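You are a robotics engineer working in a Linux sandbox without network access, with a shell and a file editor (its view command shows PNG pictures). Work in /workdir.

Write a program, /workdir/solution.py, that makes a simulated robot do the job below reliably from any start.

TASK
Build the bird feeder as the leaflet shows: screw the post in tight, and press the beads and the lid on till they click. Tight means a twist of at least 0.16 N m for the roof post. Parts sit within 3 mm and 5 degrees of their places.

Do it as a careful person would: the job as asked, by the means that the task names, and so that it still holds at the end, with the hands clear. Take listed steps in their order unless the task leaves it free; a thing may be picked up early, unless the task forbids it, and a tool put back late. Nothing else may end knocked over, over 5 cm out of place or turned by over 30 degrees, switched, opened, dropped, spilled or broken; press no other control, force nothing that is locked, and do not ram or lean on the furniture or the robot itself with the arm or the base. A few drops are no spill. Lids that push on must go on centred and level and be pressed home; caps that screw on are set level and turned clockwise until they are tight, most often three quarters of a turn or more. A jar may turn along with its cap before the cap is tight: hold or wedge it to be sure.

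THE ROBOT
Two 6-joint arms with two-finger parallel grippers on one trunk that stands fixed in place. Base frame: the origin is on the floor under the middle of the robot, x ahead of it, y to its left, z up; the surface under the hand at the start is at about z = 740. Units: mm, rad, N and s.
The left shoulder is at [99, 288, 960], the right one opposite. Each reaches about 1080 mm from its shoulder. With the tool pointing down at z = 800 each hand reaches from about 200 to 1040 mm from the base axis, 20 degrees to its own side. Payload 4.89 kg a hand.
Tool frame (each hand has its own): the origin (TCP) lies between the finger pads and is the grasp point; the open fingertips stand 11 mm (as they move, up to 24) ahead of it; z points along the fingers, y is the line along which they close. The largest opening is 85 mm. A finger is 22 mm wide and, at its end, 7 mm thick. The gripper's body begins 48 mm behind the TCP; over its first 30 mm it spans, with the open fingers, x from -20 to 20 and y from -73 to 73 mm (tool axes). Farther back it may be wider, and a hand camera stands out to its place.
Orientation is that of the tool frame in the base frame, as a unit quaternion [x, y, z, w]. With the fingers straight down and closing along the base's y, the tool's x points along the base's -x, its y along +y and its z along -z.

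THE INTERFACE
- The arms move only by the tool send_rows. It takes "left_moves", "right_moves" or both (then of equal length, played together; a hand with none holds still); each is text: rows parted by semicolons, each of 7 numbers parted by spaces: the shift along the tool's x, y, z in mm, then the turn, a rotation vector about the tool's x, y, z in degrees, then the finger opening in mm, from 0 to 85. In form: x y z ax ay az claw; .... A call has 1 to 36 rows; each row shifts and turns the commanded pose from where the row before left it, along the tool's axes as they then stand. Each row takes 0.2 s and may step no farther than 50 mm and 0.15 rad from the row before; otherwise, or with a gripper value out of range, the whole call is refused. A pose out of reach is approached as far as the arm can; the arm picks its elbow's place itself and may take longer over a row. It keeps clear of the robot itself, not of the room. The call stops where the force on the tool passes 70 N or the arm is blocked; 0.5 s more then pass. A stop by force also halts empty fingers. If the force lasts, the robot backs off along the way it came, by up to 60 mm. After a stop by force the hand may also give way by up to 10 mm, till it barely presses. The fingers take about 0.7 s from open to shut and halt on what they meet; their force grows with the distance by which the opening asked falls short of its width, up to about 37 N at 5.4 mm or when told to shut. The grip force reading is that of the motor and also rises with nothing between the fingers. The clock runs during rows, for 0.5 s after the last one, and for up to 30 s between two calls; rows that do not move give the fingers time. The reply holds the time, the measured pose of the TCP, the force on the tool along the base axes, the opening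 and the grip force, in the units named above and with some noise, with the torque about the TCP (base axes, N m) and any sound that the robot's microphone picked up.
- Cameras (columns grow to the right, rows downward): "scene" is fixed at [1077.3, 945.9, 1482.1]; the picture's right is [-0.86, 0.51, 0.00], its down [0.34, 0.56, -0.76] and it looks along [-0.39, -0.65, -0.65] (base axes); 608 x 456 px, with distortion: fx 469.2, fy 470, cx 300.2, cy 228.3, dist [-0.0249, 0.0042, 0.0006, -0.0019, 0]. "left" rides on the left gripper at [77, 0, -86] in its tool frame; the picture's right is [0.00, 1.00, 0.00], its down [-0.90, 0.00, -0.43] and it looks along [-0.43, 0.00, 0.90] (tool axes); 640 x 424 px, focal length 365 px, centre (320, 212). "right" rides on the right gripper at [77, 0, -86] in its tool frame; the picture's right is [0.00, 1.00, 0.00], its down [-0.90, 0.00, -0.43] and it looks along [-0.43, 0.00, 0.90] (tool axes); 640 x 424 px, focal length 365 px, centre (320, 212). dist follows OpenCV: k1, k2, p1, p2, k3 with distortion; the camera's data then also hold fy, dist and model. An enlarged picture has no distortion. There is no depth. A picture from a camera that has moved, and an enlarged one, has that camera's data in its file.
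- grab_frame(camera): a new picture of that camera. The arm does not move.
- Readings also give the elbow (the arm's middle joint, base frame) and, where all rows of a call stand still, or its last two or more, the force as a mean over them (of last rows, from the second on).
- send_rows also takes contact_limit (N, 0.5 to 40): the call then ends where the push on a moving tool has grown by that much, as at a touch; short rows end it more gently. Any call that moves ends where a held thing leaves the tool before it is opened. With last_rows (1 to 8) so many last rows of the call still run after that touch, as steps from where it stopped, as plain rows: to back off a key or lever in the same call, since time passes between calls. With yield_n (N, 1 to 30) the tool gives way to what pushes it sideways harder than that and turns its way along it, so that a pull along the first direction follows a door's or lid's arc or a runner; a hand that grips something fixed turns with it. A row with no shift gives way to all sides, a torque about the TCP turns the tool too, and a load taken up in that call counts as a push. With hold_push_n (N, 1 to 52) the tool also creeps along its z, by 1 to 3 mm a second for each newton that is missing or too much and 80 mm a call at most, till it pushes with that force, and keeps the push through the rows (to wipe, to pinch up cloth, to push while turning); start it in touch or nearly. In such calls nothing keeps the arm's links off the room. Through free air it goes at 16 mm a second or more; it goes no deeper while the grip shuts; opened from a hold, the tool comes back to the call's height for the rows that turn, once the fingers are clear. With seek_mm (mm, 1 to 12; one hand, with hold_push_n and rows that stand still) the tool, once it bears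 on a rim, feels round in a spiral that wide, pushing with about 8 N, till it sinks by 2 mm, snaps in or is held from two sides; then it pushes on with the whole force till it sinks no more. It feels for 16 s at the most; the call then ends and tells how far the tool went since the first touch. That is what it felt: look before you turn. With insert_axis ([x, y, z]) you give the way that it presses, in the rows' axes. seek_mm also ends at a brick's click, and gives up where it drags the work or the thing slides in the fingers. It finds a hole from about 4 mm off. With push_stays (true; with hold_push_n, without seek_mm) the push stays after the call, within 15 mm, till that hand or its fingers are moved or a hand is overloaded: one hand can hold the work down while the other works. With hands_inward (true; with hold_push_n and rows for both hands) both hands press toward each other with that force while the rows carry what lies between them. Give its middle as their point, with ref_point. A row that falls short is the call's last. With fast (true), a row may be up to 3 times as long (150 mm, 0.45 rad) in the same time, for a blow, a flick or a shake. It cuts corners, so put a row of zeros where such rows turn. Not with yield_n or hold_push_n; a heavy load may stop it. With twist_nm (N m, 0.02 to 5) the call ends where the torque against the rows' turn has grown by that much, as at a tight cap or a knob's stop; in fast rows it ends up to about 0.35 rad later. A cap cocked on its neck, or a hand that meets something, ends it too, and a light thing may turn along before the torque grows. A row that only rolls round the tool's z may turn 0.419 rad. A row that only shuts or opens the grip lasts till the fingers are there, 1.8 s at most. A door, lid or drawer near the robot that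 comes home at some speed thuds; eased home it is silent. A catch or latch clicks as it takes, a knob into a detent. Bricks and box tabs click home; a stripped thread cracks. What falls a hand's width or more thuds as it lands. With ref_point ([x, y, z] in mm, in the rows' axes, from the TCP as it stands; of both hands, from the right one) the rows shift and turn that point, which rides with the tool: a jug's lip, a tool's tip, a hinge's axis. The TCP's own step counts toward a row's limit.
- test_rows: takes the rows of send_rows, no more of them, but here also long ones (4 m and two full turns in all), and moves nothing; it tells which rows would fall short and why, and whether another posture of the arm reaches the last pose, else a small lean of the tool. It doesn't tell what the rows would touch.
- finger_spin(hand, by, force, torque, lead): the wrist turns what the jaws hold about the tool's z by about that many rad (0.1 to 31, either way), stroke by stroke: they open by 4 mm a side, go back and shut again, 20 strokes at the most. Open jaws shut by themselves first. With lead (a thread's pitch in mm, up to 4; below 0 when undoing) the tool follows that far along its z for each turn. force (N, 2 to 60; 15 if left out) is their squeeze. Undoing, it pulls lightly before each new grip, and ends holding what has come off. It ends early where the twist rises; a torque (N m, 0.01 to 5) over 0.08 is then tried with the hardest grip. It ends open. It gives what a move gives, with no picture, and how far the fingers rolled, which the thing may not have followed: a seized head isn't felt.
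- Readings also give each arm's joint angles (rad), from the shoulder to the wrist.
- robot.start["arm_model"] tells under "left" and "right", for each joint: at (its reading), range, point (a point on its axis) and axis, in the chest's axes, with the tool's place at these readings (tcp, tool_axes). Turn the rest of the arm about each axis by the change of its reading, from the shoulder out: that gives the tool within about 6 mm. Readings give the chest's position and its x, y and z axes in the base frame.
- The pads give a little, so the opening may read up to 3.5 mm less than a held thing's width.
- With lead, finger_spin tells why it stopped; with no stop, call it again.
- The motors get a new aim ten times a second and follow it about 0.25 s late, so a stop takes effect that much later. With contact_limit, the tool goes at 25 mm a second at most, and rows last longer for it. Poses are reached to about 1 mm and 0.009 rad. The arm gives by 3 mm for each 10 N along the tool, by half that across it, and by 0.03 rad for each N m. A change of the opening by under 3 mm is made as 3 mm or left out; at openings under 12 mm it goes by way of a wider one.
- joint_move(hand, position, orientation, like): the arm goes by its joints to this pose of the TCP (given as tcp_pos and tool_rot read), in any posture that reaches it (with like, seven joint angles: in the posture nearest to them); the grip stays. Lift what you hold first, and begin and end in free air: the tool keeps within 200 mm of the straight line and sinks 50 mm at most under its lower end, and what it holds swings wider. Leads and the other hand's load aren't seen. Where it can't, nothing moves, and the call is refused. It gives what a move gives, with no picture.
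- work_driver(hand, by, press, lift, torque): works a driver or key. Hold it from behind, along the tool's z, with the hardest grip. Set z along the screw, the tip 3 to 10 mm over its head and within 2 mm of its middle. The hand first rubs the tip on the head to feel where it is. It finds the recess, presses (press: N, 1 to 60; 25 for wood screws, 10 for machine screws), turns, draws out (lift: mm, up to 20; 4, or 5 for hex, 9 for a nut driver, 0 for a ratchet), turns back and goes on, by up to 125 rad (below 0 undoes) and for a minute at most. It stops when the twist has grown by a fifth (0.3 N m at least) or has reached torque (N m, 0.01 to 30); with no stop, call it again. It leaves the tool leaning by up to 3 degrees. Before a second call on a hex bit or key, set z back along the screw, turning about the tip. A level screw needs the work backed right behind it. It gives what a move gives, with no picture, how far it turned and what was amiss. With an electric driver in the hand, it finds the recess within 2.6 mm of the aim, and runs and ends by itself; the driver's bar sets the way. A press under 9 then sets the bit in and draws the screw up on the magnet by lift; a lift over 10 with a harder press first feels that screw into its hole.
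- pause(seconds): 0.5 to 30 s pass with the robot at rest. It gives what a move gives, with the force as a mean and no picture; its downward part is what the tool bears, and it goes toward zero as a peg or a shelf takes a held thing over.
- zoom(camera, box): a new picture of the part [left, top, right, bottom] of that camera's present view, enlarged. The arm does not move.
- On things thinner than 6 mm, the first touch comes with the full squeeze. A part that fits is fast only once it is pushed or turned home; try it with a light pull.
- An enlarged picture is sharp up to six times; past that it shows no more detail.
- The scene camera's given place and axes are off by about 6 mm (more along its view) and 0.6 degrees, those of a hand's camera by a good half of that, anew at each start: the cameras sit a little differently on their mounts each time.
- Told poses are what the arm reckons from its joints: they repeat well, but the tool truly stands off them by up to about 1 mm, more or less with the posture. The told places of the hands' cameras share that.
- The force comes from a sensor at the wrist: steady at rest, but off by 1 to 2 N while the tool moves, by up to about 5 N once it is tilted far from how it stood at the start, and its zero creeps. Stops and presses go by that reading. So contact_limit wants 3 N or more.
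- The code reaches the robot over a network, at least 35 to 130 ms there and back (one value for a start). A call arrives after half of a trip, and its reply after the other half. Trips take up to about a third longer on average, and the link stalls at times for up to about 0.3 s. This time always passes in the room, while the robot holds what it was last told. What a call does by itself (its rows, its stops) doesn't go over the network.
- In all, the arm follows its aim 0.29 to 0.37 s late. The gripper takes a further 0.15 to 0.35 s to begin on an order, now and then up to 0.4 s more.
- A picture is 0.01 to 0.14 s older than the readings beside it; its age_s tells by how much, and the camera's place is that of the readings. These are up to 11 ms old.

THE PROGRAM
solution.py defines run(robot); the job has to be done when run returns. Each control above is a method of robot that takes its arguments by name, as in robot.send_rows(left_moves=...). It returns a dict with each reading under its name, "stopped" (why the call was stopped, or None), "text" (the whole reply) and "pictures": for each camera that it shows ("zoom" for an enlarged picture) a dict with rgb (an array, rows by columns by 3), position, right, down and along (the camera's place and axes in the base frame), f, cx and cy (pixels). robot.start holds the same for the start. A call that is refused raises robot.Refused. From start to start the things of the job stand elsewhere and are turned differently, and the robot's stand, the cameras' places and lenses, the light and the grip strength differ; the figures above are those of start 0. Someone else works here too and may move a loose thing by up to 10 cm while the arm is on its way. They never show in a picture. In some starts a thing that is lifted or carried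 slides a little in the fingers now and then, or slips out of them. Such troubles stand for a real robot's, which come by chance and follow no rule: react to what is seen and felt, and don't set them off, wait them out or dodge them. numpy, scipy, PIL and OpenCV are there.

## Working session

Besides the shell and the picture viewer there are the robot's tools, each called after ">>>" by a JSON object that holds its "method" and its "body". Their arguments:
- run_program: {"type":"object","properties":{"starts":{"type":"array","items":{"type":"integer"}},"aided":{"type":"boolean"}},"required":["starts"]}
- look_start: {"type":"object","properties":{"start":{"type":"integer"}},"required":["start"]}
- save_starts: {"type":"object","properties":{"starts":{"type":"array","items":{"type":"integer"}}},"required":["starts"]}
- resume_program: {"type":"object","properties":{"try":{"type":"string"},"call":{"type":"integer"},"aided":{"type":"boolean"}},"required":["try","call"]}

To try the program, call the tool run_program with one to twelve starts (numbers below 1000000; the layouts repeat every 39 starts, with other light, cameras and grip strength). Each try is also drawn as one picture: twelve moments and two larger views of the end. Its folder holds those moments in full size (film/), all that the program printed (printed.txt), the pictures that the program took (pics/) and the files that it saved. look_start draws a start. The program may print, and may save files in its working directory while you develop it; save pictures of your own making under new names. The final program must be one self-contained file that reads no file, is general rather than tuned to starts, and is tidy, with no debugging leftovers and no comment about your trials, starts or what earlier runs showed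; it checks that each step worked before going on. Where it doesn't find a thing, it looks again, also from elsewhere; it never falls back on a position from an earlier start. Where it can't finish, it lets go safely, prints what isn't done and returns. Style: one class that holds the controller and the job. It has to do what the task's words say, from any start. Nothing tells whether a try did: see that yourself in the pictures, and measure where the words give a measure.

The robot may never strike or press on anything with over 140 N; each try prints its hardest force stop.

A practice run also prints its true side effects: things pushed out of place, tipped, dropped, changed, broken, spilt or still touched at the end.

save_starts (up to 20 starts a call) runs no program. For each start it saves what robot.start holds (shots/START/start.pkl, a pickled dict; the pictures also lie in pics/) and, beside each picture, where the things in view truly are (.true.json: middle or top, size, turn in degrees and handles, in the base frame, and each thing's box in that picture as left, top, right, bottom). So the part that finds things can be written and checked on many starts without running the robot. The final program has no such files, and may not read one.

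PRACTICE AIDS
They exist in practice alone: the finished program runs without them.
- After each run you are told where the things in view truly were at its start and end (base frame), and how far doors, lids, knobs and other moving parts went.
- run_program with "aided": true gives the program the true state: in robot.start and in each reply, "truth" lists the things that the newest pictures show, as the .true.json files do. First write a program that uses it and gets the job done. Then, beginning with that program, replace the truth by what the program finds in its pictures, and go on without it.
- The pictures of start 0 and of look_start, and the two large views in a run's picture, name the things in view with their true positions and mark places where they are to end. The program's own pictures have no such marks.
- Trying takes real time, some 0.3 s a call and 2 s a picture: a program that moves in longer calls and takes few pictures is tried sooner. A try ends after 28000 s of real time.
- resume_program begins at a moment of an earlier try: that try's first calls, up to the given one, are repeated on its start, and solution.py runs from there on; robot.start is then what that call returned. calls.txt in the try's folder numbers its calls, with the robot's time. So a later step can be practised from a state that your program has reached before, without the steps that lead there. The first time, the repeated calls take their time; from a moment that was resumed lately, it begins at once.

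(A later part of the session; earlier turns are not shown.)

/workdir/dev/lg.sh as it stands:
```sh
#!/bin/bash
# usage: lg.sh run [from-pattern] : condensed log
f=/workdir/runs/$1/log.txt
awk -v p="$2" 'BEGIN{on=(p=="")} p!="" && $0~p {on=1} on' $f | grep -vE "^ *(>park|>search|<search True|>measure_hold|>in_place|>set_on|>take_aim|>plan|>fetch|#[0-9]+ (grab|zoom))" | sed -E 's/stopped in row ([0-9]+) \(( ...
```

>>> {"method": "run_program", "body": {"starts": [14,15,12,1,3,4,5,6]}}

```text
start 14: the program ran to its end; ended at 368 s after 205 calls; force stops 0; side effects: none; picture: runs/032_start14/film.png
truly, at the start (base frame, mm): feeder board middle [894.0, -122.0, 780.0], turned -82.0 degrees; seed cup middle [648.0, -12.0, 763.0], turned -177.0 degrees; seed cup middle [695.0, 81.0, 763.0], turned -58.0 degrees; thread spool middle [741.0, -206.0, 754.0], turned -47.0 degrees; thread spool middle [887.0, -462.0, 754.0], turned 120.0 degrees; thread spool middle [740.0, -137.0, 754.0], turned 98.0 degrees; thread spool middle [823.0, -447.0, 754.0], turned 89.0 degrees; long rail middle [661.0, -314.0, 746.0], turned 91.0 degrees; long rail middle [908.0, -338.0, 746.0], turned -7.0 degrees; short rail middle [942.0, -398.0, 746.0], turned -4.0 degrees; short rail middle [988.0, -475.0, 746.0], turned -27.0 degrees; roof post middle [742.0, 190.0, 754.0], turned 63.0 degrees; wooden bead middle [783.0, 294.0, 751.0], turned 73.0 degrees; wooden bead middle [734.0, -338.0, 751.0], turned 24.0 degrees; wooden bead middle [769.0, -422.0, 751.0], turned 31.0 degrees; wooden bead middle [688.0, -160.0, 751.0], turned 154.0 degrees
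truly, at the end (base frame, mm): feeder board middle [894.0, -122.0, 780.0], turned -82.0 degrees; seed cup middle [648.0, -12.0, 763.0], turned -177.0 degrees; seed cup middle [695.0, 81.0, 763.0], turned -58.0 degrees; thread spool middle [741.0, -206.0, 754.0], turned -47.0 degrees; thread spool middle [887.0, -462.0, 754.0], turned 120.0 degrees; thread spool middle [740.0, -137.0, 754.0], turned 98.0 degrees; thread spool middle [823.0, -447.0, 754.0], turned 89.0 degrees; long rail middle [661.0, -314.0, 746.0], turned 91.0 degrees; long rail middle [908.0, -338.0, 746.0], turned -7.0 degrees; short rail middle [942.0, -398.0, 746.0], turned -4.0 degrees; short rail middle [988.0, -475.0, 746.0], turned -27.0 degrees; roof post middle [745.0, -55.0, 754.0], turned 16.0 degrees; wooden bead middle [783.0, 294.0, 751.0], turned 73.0 degrees; wooden bead middle [734.0, -338.0, 751.0], turned 24.0 degrees; wooden bead middle [769.0, -422.0, 751.0], turned 31.0 degrees; wooden bead middle [688.0, -160.0, 751.0], turned 154.0 degrees
Stopped: a post could not be fitted. Not fitted: post, cup, spool, long rail, short rail, bead, lid.

start 15: the program ran to its end; ended at 991 s after 375 calls; force stops 0; side effects: none; picture: runs/032_start15/film.png
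truly, at the start (base frame, mm): feeder board middle [788.0, 256.0, 780.0], turned -34.0 degrees; seed cup middle [885.0, 511.0, 763.0], turned 119.0 degrees; seed cup middle [956.0, 599.0, 763.0], turned 132.0 degrees; thread spool middle [638.0, 166.0, 754.0], turned -104.0 degrees; thread spool middle [529.0, -2.0, 754.0], turned -180.0 degrees; thread spool middle [547.0, -76.0, 754.0], turned -51.0 degrees; thread spool middle [392.0, 53.0, 754.0], turned 154.0 degrees; long rail middle [631.0, 78.0, 746.0], turned -46.0 degrees; long rail middle [704.0, -49.0, 746.0], turned -45.0 degrees; short rail middle [563.0, 84.0, 746.0], turned 130.0 degrees; short rail middle [634.0, -56.0, 746.0], turned -51.0 degrees; roof post middle [739.0, 434.0, 807.0], turned 130.0 degrees; wooden bead middle [824.0, 426.0, 751.0], turned 131.0 degrees; wooden bead middle [683.0, 140.0, 751.0], turned -72.0 degrees; wooden bead middle [436.0, 25.0, 751.0], turned -172.0 degrees; wooden bead middle [423.0, 122.0, 751.0], turned -13.0 degrees
truly, at the end (base frame, mm): feeder board middle [788.0, 255.0, 780.0], turned -34.0 degrees; seed cup middle [750.0, 282.0, 774.0], turned 99.0 degrees; seed cup middle [826.0, 229.0, 774.0], turned -128.0 degrees; thread spool middle [687.0, 258.0, 772.0], turned -63.0 degrees; thread spool middle [828.0, 162.0, 772.0], turned -73.0 degrees; thread spool middle [889.0, 252.0, 772.0], turned 20.0 degrees; thread spool middle [749.0, 348.0, 772.0], turned -105.0 degrees; long rail middle [756.0, 209.0, 792.0], turned -34.0 degrees; long rail middle [818.0, 301.0, 792.0], turned -35.0 degrees; short rail middle [718.0, 302.0, 804.0], turned -125.0 degrees; short rail middle [858.0, 206.0, 804.0], turned 56.0 degrees; roof post middle [788.0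, 255.0, 826.0], turned 119.0 degrees; wooden bead middle [748.0, 348.0, 821.0], turned 172.0 degrees; wooden bead middle [686.0, 257.0, 821.0], turned -2.0 degrees; wooden bead middle [889.0, 252.0, 821.0], turned -86.0 degrees; pot lid middle [788.0, 255.0, 907.0], turned -148.0 degrees
The bird feeder is built.

start 12: the program ran to its end; ended at 962 s after 368 calls; force stops 0; side effects: none; picture: runs/032_start12/film.png
truly, at the start (base frame, mm): feeder board middle [682.0, 145.0, 780.0], turned -135.0 degrees; seed cup middle [738.0, 318.0, 763.0], turned 60.0 degrees; seed cup middle [681.0, 429.0, 763.0], turned -10.0 degrees; thread spool middle [610.0, -92.0, 754.0], turned 39.0 degrees; thread spool middle [588.0, 268.0, 754.0], turned -77.0 degrees; thread spool middle [383.0, 136.0, 754.0], turned -178.0 degrees; thread spool middle [517.0, 101.0, 754.0], turned -49.0 degrees; long rail middle [724.0, -1.0, 746.0], turned 58.0 degrees; long rail middle [519.0, 32.0, 746.0], turned -45.0 degrees; short rail middle [534.0, -94.0, 746.0], turned -50.0 degrees; short rail middle [482.0, -173.0, 746.0], turned -45.0 degrees; roof post middle [872.0, 133.0, 754.0], turned -57.0 degrees; wooden bead middle [631.0, 307.0, 751.0], turned -124.0 degrees; wooden bead middle [767.0, 498.0, 751.0], turned -112.0 degrees; wooden bead middle [558.0, 182.0, 751.0], turned -134.0 degrees; wooden bead middle [457.0, -30.0, 751.0], turned -149.0 degrees
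truly, at the end (base frame, mm): feeder board middle [684.0, 146.0, 780.0], turned -136.0 degrees; seed cup middle [717.0, 177.0, 774.0], turned -76.0 degrees; seed cup middle [651.0, 113.0, 774.0], turned -11.0 degrees; thread spool middle [661.0, 47.0, 772.0], turned 7.0 degrees; thread spool middle [707.0, 245.0, 772.0], turned -144.0 degrees; thread spool middle [784.0, 166.0, 772.0], turned 174.0 degrees; thread spool middle [584.0, 125.0, 772.0], turned -94.0 degrees; long rail middle [723.0, 107.0, 792.0], turned 45.0 degrees; long rail middle [646.0, 186.0, 792.0], turned 44.0 degrees; short rail middle [623.0, 86.0, 804.0], turned -45.0 degrees; short rail middle [744.0, 205.0, 804.0], turned -46.0 degrees; roof post middle [684.0, 146.0, 826.0], turned 151.0 degrees; wooden bead middle [706.0, 244.0, 821.0], turned -170.0 degrees; wooden bead middle [783.0, 166.0, 821.0], turned -172.0 degrees; wooden bead middle [585.0, 126.0, 821.0], turned -135.0 degrees; pot lid middle [684.0, 146.0, 907.0], turned 15.0 degrees
The bird feeder is built.

start 1: the program ran to its end; ended at 913 s after 364 calls; force stops 0; side effects: none; picture: runs/032_start1/film.png
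truly, at the start (base frame, mm): feeder board middle [685.0, 145.0, 780.0], turned -135.0 degrees; seed cup middle [692.0, 357.0, 763.0], turned -167.0 degrees; seed cup middle [848.0, 458.0, 763.0], turned -149.0 degrees; thread spool middle [808.0, 89.0, 754.0], turned 112.0 degrees; thread spool middle [597.0, 237.0, 754.0], turned -118.0 degrees; thread spool middle [410.0, -67.0, 754.0], turned -177.0 degrees; thread spool middle [508.0, 226.0, 754.0], turned 124.0 degrees; long rail middle [567.0, 13.0, 746.0], turned -38.0 degrees; long rail middle [541.0, -40.0, 746.0], turned -46.0 degrees; short rail middle [433.0, 3.0, 746.0], turned 136.0 degrees; short rail middle [564.0, -190.0, 746.0], turned -59.0 degrees; roof post middle [528.0, 274.0, 807.0], turned 48.0 degrees; wooden bead middle [873.0, 177.0, 751.0], turned 39.0 degrees; wooden bead middle [445.0, 112.0, 751.0], turned 105.0 degrees; wooden bead middle [848.0, 228.0, 751.0], turned -153.0 degrees; wooden bead middle [322.0, 57.0, 751.0], turned -155.0 degrees
truly, at the end (base frame, mm): feeder board middle [685.0, 146.0, 780.0], turned -135.0 degrees; seed cup middle [653.0, 112.0, 774.0], turned -151.0 degrees; thread spool middle [586.0, 123.0, 772.0], turned -126.0 degrees; thread spool middle [665.0, 46.0, 772.0], turned 168.0 degrees; thread spool middle [705.0, 245.0, 772.0], turned 65.0 degrees; long rail middle [646.0, 185.0, 792.0], turned 46.0 degrees; long rail middle [725.0, 107.0, 792.0], turned 46.0 degrees; short rail middle [625.0, 85.0, 804.0], turned 136.0 degrees; short rail middle [744.0, 206.0, 804.0], turned -45.0 degrees; wooden bead middle [705.0, 245.0, 821.0], turned 11.0 degrees; wooden bead middle [586.0, 124.0, 821.0], turned 91.0 degrees; wooden bead middle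 [664.0, 46.0, 821.0], turned -169.0 degrees; pot lid middle [685.0, 146.0, 907.0], turned 44.0 degrees
The bird feeder is built.

start 3: the program ran to its end; ended at 1040 s after 408 calls; force stops 0; side effects: none; picture: runs/032_start3/film.png
truly, at the start (base frame, mm): feeder board middle [753.0, 216.0, 780.0], turned -135.0 degrees; seed cup middle [962.0, 463.0, 763.0], turned -106.0 degrees; seed cup middle [995.0, 555.0, 763.0], turned -22.0 degrees; thread spool middle [544.0, 293.0, 754.0], turned -56.0 degrees; thread spool middle [491.0, 98.0, 754.0], turned 44.0 degrees; thread spool middle [424.0, 129.0, 754.0], turned -46.0 degrees; thread spool middle [633.0, 314.0, 754.0], turned 84.0 degrees; long rail middle [664.0, 48.0, 746.0], turned -44.0 degrees; long rail middle [679.0, 97.0, 746.0], turned -47.0 degrees; short rail middle [630.0, -15.0, 746.0], turned 140.0 degrees; short rail middle [458.0, 16.0, 746.0], turned -27.0 degrees; roof post middle [865.0, 159.0, 754.0], turned -70.0 degrees; wooden bead middle [953.0, 307.0, 751.0], turned -32.0 degrees; wooden bead middle [664.0, 348.0, 751.0], turned 39.0 degrees; wooden bead middle [503.0, 202.0, 751.0], turned 88.0 degrees; wooden bead middle [826.0, 437.0, 751.0], turned 72.0 degrees
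truly, at the end (base frame, mm): feeder board middle [753.0, 216.0, 780.0], turned -135.0 degrees; seed cup middle [786.0, 249.0, 774.0], turned 132.0 degrees; seed cup middle [721.0, 184.0, 774.0], turned -22.0 degrees; thread spool middle [776.0, 315.0, 772.0], turned -133.0 degrees; thread spool middle [852.0, 237.0, 772.0], turned -52.0 degrees; thread spool middle [654.0, 195.0, 772.0], turned 68.0 degrees; long rail middle [715.0, 256.0, 792.0], turned 45.0 degrees; long rail middle [792.0, 178.0, 792.0], turned 44.0 degrees; short rail middle [693.0, 157.0, 804.0], turned 135.0 degrees; short rail middle [814.0, 276.0, 804.0], turned -45.0 degrees; roof post middle [753.0, 216.0, 826.0], turned 178.0 degrees; wooden bead middle [852.0, 237.0, 821.0], turned -78.0 degrees; wooden bead middle [775.0, 315.0, 821.0], turned -6.0 degrees; wooden bead middle [731.0, 118.0, 821.0], turned 61.0 degrees; wooden bead middle [654.0, 196.0, 821.0], turned 11.0 degrees; pot lid middle [753.0, 216.0, 908.0], turned -120.0 degrees
The bird feeder is built.

start 4: the program ran to its end; ended at 977 s after 377 calls; force stops 0; side effects: none; picture: runs/032_start4/film.png
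truly, at the start (base frame, mm): feeder board middle [723.0, 135.0, 780.0], turned 122.0 degrees; seed cup middle [728.0, 332.0, 763.0], turned 128.0 degrees; seed cup middle [788.0, 298.0, 763.0], turned 44.0 degrees; thread spool middle [478.0, 134.0, 754.0], turned -21.0 degrees; thread spool middle [378.0, 119.0, 754.0], turned -66.0 degrees; thread spool middle [492.0, 3.0, 754.0], turned -36.0 degrees; thread spool middle [416.0, 74.0, 754.0], turned 169.0 degrees; long rail middle [621.0, 30.0, 746.0], turned -36.0 degrees; long rail middle [579.0, -17.0, 746.0], turned -44.0 degrees; short rail middle [386.0, 1.0, 746.0], turned 108.0 degrees; short rail middle [491.0, -146.0, 746.0], turned -12.0 degrees; roof post middle [866.0, 532.0, 754.0], turned -11.0 degrees; wooden bead middle [613.0, 255.0, 751.0], turned -9.0 degrees; wooden bead middle [834.0, 267.0, 751.0], turned -24.0 degrees; wooden bead middle [786.0, 447.0, 751.0], turned -17.0 degrees; wooden bead middle [855.0, 179.0, 751.0], turned -137.0 degrees
truly, at the end (base frame, mm): feeder board middle [724.0, 135.0, 780.0], turned 122.0 degrees; seed cup middle [749.0, 96.0, 774.0], turned -140.0 degrees; seed cup middle [701.0, 174.0, 774.0], turned 46.0 degrees; thread spool middle [632.0, 177.0, 772.0], turned -4.0 degrees; thread spool middle [816.0, 91.0, 772.0], turned -18.0 degrees; thread spool middle [723.0, 33.0, 772.0], turned 71.0 degrees; thread spool middle [725.0, 236.0, 772.0], turned -111.0 degrees; long rail middle [677.0, 105.0, 792.0], turned -58.0 degrees; long rail middle [771.0, 163.0, 792.0], turned -57.0 degrees; short rail middle [679.0, 206.0, 804.0], turned -148.0 degrees; short rail middle [770.0, 63.0, 804.0], turned 32.0 degrees; roof post middle [724.0, 135.0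, 826.0], turned 154.0 degrees; wooden bead middle [725.0, 236.0, 821.0], turned 63.0 degrees; wooden bead middle [632.0, 177.0, 821.0], turned 23.0 degrees; wooden bead middle [723.0, 33.0, 821.0], turned 1.0 degrees; wooden bead middle [816.0, 92.0, 821.0], turned -89.0 degrees
The bird feeder is built.

start 5: the program ran to its end; ended at 1011 s after 381 calls; force stops 0; side effects: none; picture: runs/032_start5/film.png
truly, at the start (base frame, mm): feeder board middle [695.0, 212.0, 780.0], turned -133.0 degrees; seed cup middle [836.0, 552.0, 763.0], turned -127.0 degrees; seed cup middle [775.0, 505.0, 763.0], turned 121.0 degrees; thread spool middle [563.0, 245.0, 754.0], turned -36.0 degrees; thread spool middle [731.0, 88.0, 754.0], turned 68.0 degrees; thread spool middle [547.0, -84.0, 754.0], turned 142.0 degrees; thread spool middle [301.0, 80.0, 754.0], turned -125.0 degrees; long rail middle [524.0, 129.0, 746.0], turned 128.0 degrees; long rail middle [548.0, 39.0, 746.0], turned -45.0 degrees; short rail middle [639.0, -152.0, 746.0], turned 173.0 degrees; short rail middle [408.0, 61.0, 746.0], turned -37.0 degrees; roof post middle [642.0, 462.0, 754.0], turned -179.0 degrees; wooden bead middle [585.0, 374.0, 751.0], turned -96.0 degrees; wooden bead middle [506.0, 276.0, 751.0], turned 89.0 degrees; wooden bead middle [591.0, 312.0, 751.0], turned -70.0 degrees; wooden bead middle [389.0, 227.0, 751.0], turned 151.0 degrees
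truly, at the end (base frame, mm): feeder board middle [667.0, 163.0, 780.0], turned -134.0 degrees; seed cup middle [635.0, 129.0, 774.0], turned -127.0 degrees; seed cup middle [700.0, 197.0, 774.0], turned 3.0 degrees; thread spool middle [687.0, 262.0, 772.0], turned -109.0 degrees; thread spool middle [766.0, 185.0, 772.0], turned -96.0 degrees; thread spool middle [648.0, 63.0, 772.0], turned 112.0 degrees; thread spool middle [569.0, 140.0, 772.0], turned -79.0 degrees; long rail middle [628.0, 201.0, 792.0], turned -134.0 degrees; long rail middle [707.0, 124.0, 792.0], turned 46.0 degrees; short rail middle [726.0, 224.0, 804.0], turned 136.0 degrees; short rail middle [609.0, 102.0, 804.0], turned -44.0 degrees; roof post middle [667.0, 163.0, 826.0], turned 151.0 degrees; wooden bead middle [766.0, 186.0, 821.0], turned -154.0 degrees; wooden bead middle [569.0, 140.0, 821.0], turned 45.0 degrees; wooden bead middle [687.0, 262.0, 821.0], turned -115.0 degrees; wooden bead middle [648.0, 63.0, 821.0], turned 121.0 degrees
The bird feeder is built.

start 6: the program ran to its end; ended at 1126 s after 417 calls; force stops 0; side effects: none; picture: runs/032_start6/film.png
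truly, at the start (base frame, mm): feeder board middle [718.0, 180.0, 780.0], turned -135.0 degrees; seed cup middle [721.0, 479.0, 763.0], turned -138.0 degrees; seed cup middle [847.0, 555.0, 763.0], turned 175.0 degrees; thread spool middle [666.0, 302.0, 754.0], turned -51.0 degrees; thread spool middle [554.0, -2.0, 754.0], turned -136.0 degrees; thread spool middle [412.0, -47.0, 754.0], turned 129.0 degrees; thread spool middle [464.0, -5.0, 754.0], turned -108.0 degrees; long rail middle [759.0, 52.0, 746.0], turned 51.0 degrees; long rail middle [366.0, 108.0, 746.0], turned -126.0 degrees; short rail middle [557.0, -95.0, 746.0], turned 125.0 degrees; short rail middle [518.0, 123.0, 746.0], turned 85.0 degrees; roof post middle [829.0, 305.0, 754.0], turned -156.0 degrees; wooden bead middle [923.0, 168.0, 751.0], turned 80.0 degrees; wooden bead middle [542.0, 255.0, 751.0], turned 80.0 degrees; wooden bead middle [590.0, 302.0, 751.0], turned 53.0 degrees; wooden bead middle [630.0, 5.0, 751.0], turned -5.0 degrees
truly, at the end (base frame, mm): feeder board middle [719.0, 184.0, 780.0], turned -134.0 degrees; seed cup middle [686.0, 151.0, 774.0], turned -138.0 degrees; thread spool middle [620.0, 161.0, 772.0], turned -66.0 degrees; thread spool middle [698.0, 85.0, 772.0], turned 165.0 degrees; thread spool middle [740.0, 283.0, 772.0], turned -142.0 degrees; long rail middle [759.0, 146.0, 792.0], turned 45.0 degrees; long rail middle [679.0, 223.0, 792.0], turned -135.0 degrees; short rail middle [778.0, 245.0, 804.0], turned 135.0 degrees; short rail middle [659.0, 123.0, 804.0], turned 136.0 degrees; roof post middle [719.0, 184.0, 826.0], turned 153.0 degrees; wooden bead middle [818.0, 206.0, 821.0], turned 80.0 degrees; wooden bead middle [739.0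, 283.0, 821.0], turned 35.0 degrees; wooden bead middle [620.0, 162.0, 821.0], turned 9.0 degrees; wooden bead middle [698.0, 85.0, 821.0], turned -21.0 degrees; pot lid middle [719.0, 184.0, 908.0], turned 144.0 degrees
The bird feeder is built.
```

```bash
cd /workdir/dev; python3 summ.py 032; W=190 ./lg.sh 032_start14 '>do_step' | head -120
```

```text
032_start1 END cpu 84 | screw#89 T0.25 True; seek long rail#199[-1.1,-0.8,-34.0] | The bird feeder is built.
032_start12 END cpu 93 | rearr post#25; screw#102 T0.27 True; fetch=False spool#139; fetch=False spool#157 | The bird feeder is built.
032_start14 END cpu 49 | rearr post#18; fetch=None post#18; fetch=None post#18; rearr post#31; fetch=None post#31; fetch=None post#31; rearr post#44; fetch=None post#44; fetch=None post#44; rearr post#60; fetch=None post#60; fetch=None post#60; rearr post#75; fetch=None post#75; fetch=None post#75; rearr post#91; fetch=None post#91; fetch=None post#91; rearr post#107; fetch=None post#107; fetch=None post#107; rearr post#120; fetch=None post#120; fetch=None post#120; rearr post#136; fetch=None post#136; fetch=None post#136; rearr post#149; fetch=None post#149; fetch=None post#149; rearr post#163; fetch=None post#163; fetch=None post#163; rearr post#177; fetch=None post#177; fetch=None post#177; rearr post#191; fetch=None post#191; fetch=None post#191 | Stopped: a post could not be fitted. Not fitted: post, cup, spool, long rail, short rail, bead, lid.
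032_start15 END cpu 117 | screw#83 T0.26 True; DROP spool#152; take_aim=False spool#152; set_on=None spool#152 | The bird feeder is built.
032_start3 END cpu 96 | rearr post#25; fetch=None post#25; fetch=None post#25; rearr post#39; screw#135 T0.29 True | The bird feeder is built.
032_start4 END cpu 96 | rearr post#27; screw#105 T0.25 True; fetch=False bead#285; seek bead#301[-2.1,0.2,-8.3] | The bird feeder is built.
032_start5 END cpu 95 | calibrate=False #21; rearr post#35; screw#111 T0.26 True | The bird feeder is built.
032_start6 END cpu 125 | rearr post#31; DROP post#36; fetch=False post#38; rearr post#46; screw#127 T0.26 True; measure_hold=False spool#194; measure_hold=False spool#197; measure_hold=False spool#200; seek spool#208[-1.1,4.1,-9.2] | The bird feeder is built.
>do_step post
 >mount_part post<680.2 220.0 756.4 y-24.1 t91.3>
 <mount_part None #18
 >make_way post<680.2 220.0 756.4 y-24.1 t91.3>
  >rearrange post<680.2 220.0 756.4 y-24.1 t91.3>
    <plan None #18
   <fetch None #18
    <plan None #18
   <fetch None #18
    <plan [<680.2 220.0 756.4 y-24.1 t91.3>,<-13.9 0.0 93.3 y0.0 t75.0>] #18
    #19 r t61 n30  p[766.5, 182.9, 824.3] F[-0.5, -0.3, 0.6] T0.0 o38.0 
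    #21 r t66 n12 {'contact_limit': 6} p[766.7, 178.3, 767.9] F[0.2, -0.2, 1.0] T0.01 o38.0 
    #22 r t67 n1  p[766.7, 178.4, 768.2] F[0.2, 0.3, 1.5] T-0.01 o26.5 
    #23 r t68 n3  p[766.9, 178.1, 807.8] F[0.1, -0.5, 0.4] T0.01 o26.5 
   <fetch True #23
   >set_down [12]
    #24 r t75 n29  p[753.9, -82.4, 809.0] F[0.4, -0.5, 0.7] T0.0 o26.5 
    <measure_hold True post d[0.42, -1.47, 2.7] rot[-0.2, -0.7, -0.4]
    #27 r t78 n5  p[754.0, -82.3, 775.2] F[0.3, -0.7, -0.1] T0.01 o26.5 
    #28 r t81 n22 {'contact_limit': 3} p[754.4, -82.2, 768.2] F[0.2, -0.6, 1.2] T0.02 o26.5 STOP12 touch
    #29 r t82 n1  p[754.4, -82.2, 768.2] F[-0.1, -0.7, 0.7] T0.02 o37.5 
    #30 r t84 n5  p[754.3, -82.3, 843.2] F[0.4, -0.7, -0.3] T-0.01 o37.5 
   <set_down True #31
  <rearrange True #31
 <make_way True #31
 >mount_part post<723.9 7.0 756.4 y-71.8 t91.3>
 <mount_part None #31
 >make_way post<723.9 7.0 756.4 y-71.8 t91.3>
  >rearrange post<723.9 7.0 756.4 y-71.8 t91.3>
    <plan None #31
   <fetch None #31
    <plan None #31
   <fetch None #31
    <plan [<723.9 7.0 756.4 y-71.8 t91.3>,<-12.1 0.0 97.0 y0.0 t90.0>] #31
    #32 r t87 n7  p[754.9, -85.2, 821.6] F[0.2, -0.4, 0.3] T0.0 o37.5 
    #34 r t91 n12 {'contact_limit': 6} p[754.2, -85.6, 766.4] F[-0.1, 0.0, 0.8] T0.01 o37.5 
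    #35 r t92 n1  p[754.2, -85.6, 766.7] F[0.1, -0.2, 1.2] T-0.01 o26.5 
    #36 r t94 n3  p[753.9, -85.7, 805.6] F[0.1, 0.0, -0.6] T-0.02 o26.5 
   <fetch True #36
   >set_down [10]
    #37 r t97 n13  p[754.9, -85.3, 807.3] F[0.3, -0.4, -0.3] T-0.01 o26.5 
    <measure_hold True post d[0.11, -1.36, 3.89] rot[-0.0, -1.5, -0.4]
    #40 r t100 n5  p[755.5, -86.1, 774.5] F[0.2, -0.1, 0.1] T0.01 o26.5 
    #41 r t102 n21 {'contact_limit': 3} p[755.7, -86.3, 766.7] F[0.3, -0.1, 1.3] T0.01 o26.5 STOP11 touch
    #42 r t104 n1  p[755.8, -86.3, 766.8] F[0.1, -0.2, 0.6] T0.01 o37.5 
    #43 r t105 n4  p[755.0, -86.2, 841.8] F[-0.2, -0.4, 0.5] T-0.01 o37.5 
   <set_down True #44
  <rearrange True #44
 <make_way True #44
 >mount_part post<724.1 6.3 756.4 y-71.8 t91.3>
 <mount_part None #44
 >make_way post<724.1 6.3 756.4 y-71.8 t91.3>
  >rearrange post<724.1 6.3 756.4 y-71.8 t91.3>
    <plan None #44
   <fetch None #44
    <plan None #44
   <fetch None #44
    <plan [<724.1 6.3 756.4 y-71.8 t91.3>,<-12.1 0.0 97.0 y0.0 t90.0>] #44
    #45 r t108 n6  p[755.1, -86.5, 821.4] F[0.2, -1.0, 0.8] T0.0 o37.5 
    #47 r t112 n12 {'contact_limit': 6} p[755.0, -86.7, 766.8] F[0.2, -0.5, 1.0] T0.0 o37.5 
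    #48 r t114 n1  p[755.0, -86.7, 767.0] F[0.0, -0.5, 1.3] T-0.01 o26.5 
    #49 r t115 n3  p[754.7, -86.8, 806.0] F[0.8, -0.6, -0.6] T-0.02 o26.5 
   <fetch True #49
   >set_down [10]
    #50 r t118 n13  p[754.4, -86.0, 806.4] F[-0.2, -0.3, -0.2] T-0.03 o26.5 
    <measure_hold True post d[-0.22, -0.56, 3.62] rot[-0.0, -0.9, -0.0]
    #53 r t121 n5  p[755.8, -86.3, 775.1] F[0.0, -0.6, 0.8] T0.01 o26.5 
    #54 r t122 n4  p[756.1, -86.3, 774.1] F[0.4, -0.5, -0.3] T0.0 o26.5 
    #55 r t124 n4  p[755.1, -86.6, 774.5] F[0.3, -0.6, -0.2] T0.0 o26.5 
    #56 r t125 n4  p[755.7, -86.5, 774.5] F[0.3, -0.6, -0.2] T0.01 o26.5 
    #57 r t128 n22 {'contact_limit': 3} p[755.9, -86.3, 767.4] F[-0.1, -0.3, 0.4] T0.0 o26.5 STOP10 touch
    #58 r t129 n1  p[755.9, -86.3, 767.4] F[0.0, -0.3, 0.1] T-0.01 o38.4 
    #59 r t130 n5  p[755.6, -86.3, 841.8] F[0.1, -0.5, 0.0] T-0.03 o38.4 
   <set_down True #60
  <rearrange True #60
 <make_way True #60
 >mount_part post<723.6 6.6 756.4 y-71.5 t91.3>
 <mount_part None #60
 >make_way post<723.6 6.6 756.4 y-71.5 t91.3>
  >rearrange post<723.6 6.6 756.4 y-71.5 t91.3>
    <plan None #60
   <fetch None #60
    <plan None #60
   <fetch None #60
    <plan [<723.6 6.6 756.4 y-71.5 t91.3>,<-12.1 0.0 97.0 y0.0 t90.0>] #60
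    #61 r t133 n6  p[754.5, -85.7, 821.7] F[-0.3, -0.4, -0.2] T0.0 o38.4 
    #63 r t138 n12 {'contact_limit': 6} p[754.8, -85.7, 766.1] F[-0.3, -0.5, 0.8] T0.0 o38.4 
    #64 r t139 n1  p[754.9, -85.7, 766.3] F[-0.2, -0.4, 1.3] T-0.01 o26.5 
    #65 r t140 n3  p[754.6, -85.9, 805.9] F[0.1, 0.0, -0.4] T-0.02 o26.5 
   <fetch True #65
   >set_down [10]
    #66 r t144 n13  p[754.5, -86.0, 805.8] F[-0.1, -0.3, -0.2] T-0.02 o26.5 
    <measure_hold True post d[0.17, -1.2, 3.94] rot[-0.0, -1.2, -0.2]
    #69 r t146 n5  p[756.1, -86.4, 774.4] F[-0.1, -0.1, 0.1] T0.0 o26.5 
    #70 r t148 n4  p[755.6, -85.6, 773.7] F[0.3, 0.0, 0.2] T0.01 o26.5 
    #71 r t149 n4  p[756.0, -86.4, 773.5] F[0.3, -0.2, 0.0] T0.0 o26.5 
    #72 r t152 n22 {'contact_limit': 3} p[756.1, -85.8, 766.5] F[-0.3, 0.0, 0.4] T0.0 o26.5 STOP9 touch
    #73 r t153 n1  p[756.1, -85.8, 766.5] F[0.0, -0.2, 0.3] T0.0 o38.4 
    #74 r t154 n5  p[755.6, -85.9, 841.5] F[0.3, 0.0, 0.2] T-0.01 o38.4 
   <set_down True #75
  <rearrange True #75
 <make_way True #75
 >mount_part post<723.7 6.4 756.4 y-71.2 t91.3>
 <mount_part None #75
 >make_way post<723.7 6.4 756.4 y-71.2 t91.3>
  >rearrange post<723.7 6.4 756.4 y-71.2 t91.3>
    <plan None #75
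   <fetch None #75
    <plan None #75
   <fetch None #75
    <plan [<723.7 6.4 756.4 y-71.2 t91.3>,<-12.1 0.0 97.0 y0.0 t90.0>] #75
    #76 r t158 n6  p[755.4, -85.8, 821.4] F[-0.3, -0.5, 0.5] T0.0 o38.4 
    #78 r t162 n12 {'contact_limit': 6} p[754.9, -86.0, 766.0] F[0.4, -0.5, 0.8] T0.0 o38.4 
    #79 r t163 n1  p[754.8, -86.1, 766.2] F[0.2, -0.6, 1.3] T0.0 o26.5 
    #80 r t164 n3  p[754.8, -86.3, 805.5] F[0.3, -0.5, -0.3] T-0.01 o26.5 
   <fetch True #80
   >set_down [10]
    #81 r t168 n13  p[754.7, -86.3, 806.4] F[0.0, -0.5, -0.4] T-0.02 o26.5 
    <measure_hold True post d[0.18, -0.78, 4.33] rot[-0.0, -1.3, -0.3]
    #84 r t170 n5  p[755.5, -85.7, 774.1] F[0.4, -0.1, 0.5] T-0.01 o26.5 
```

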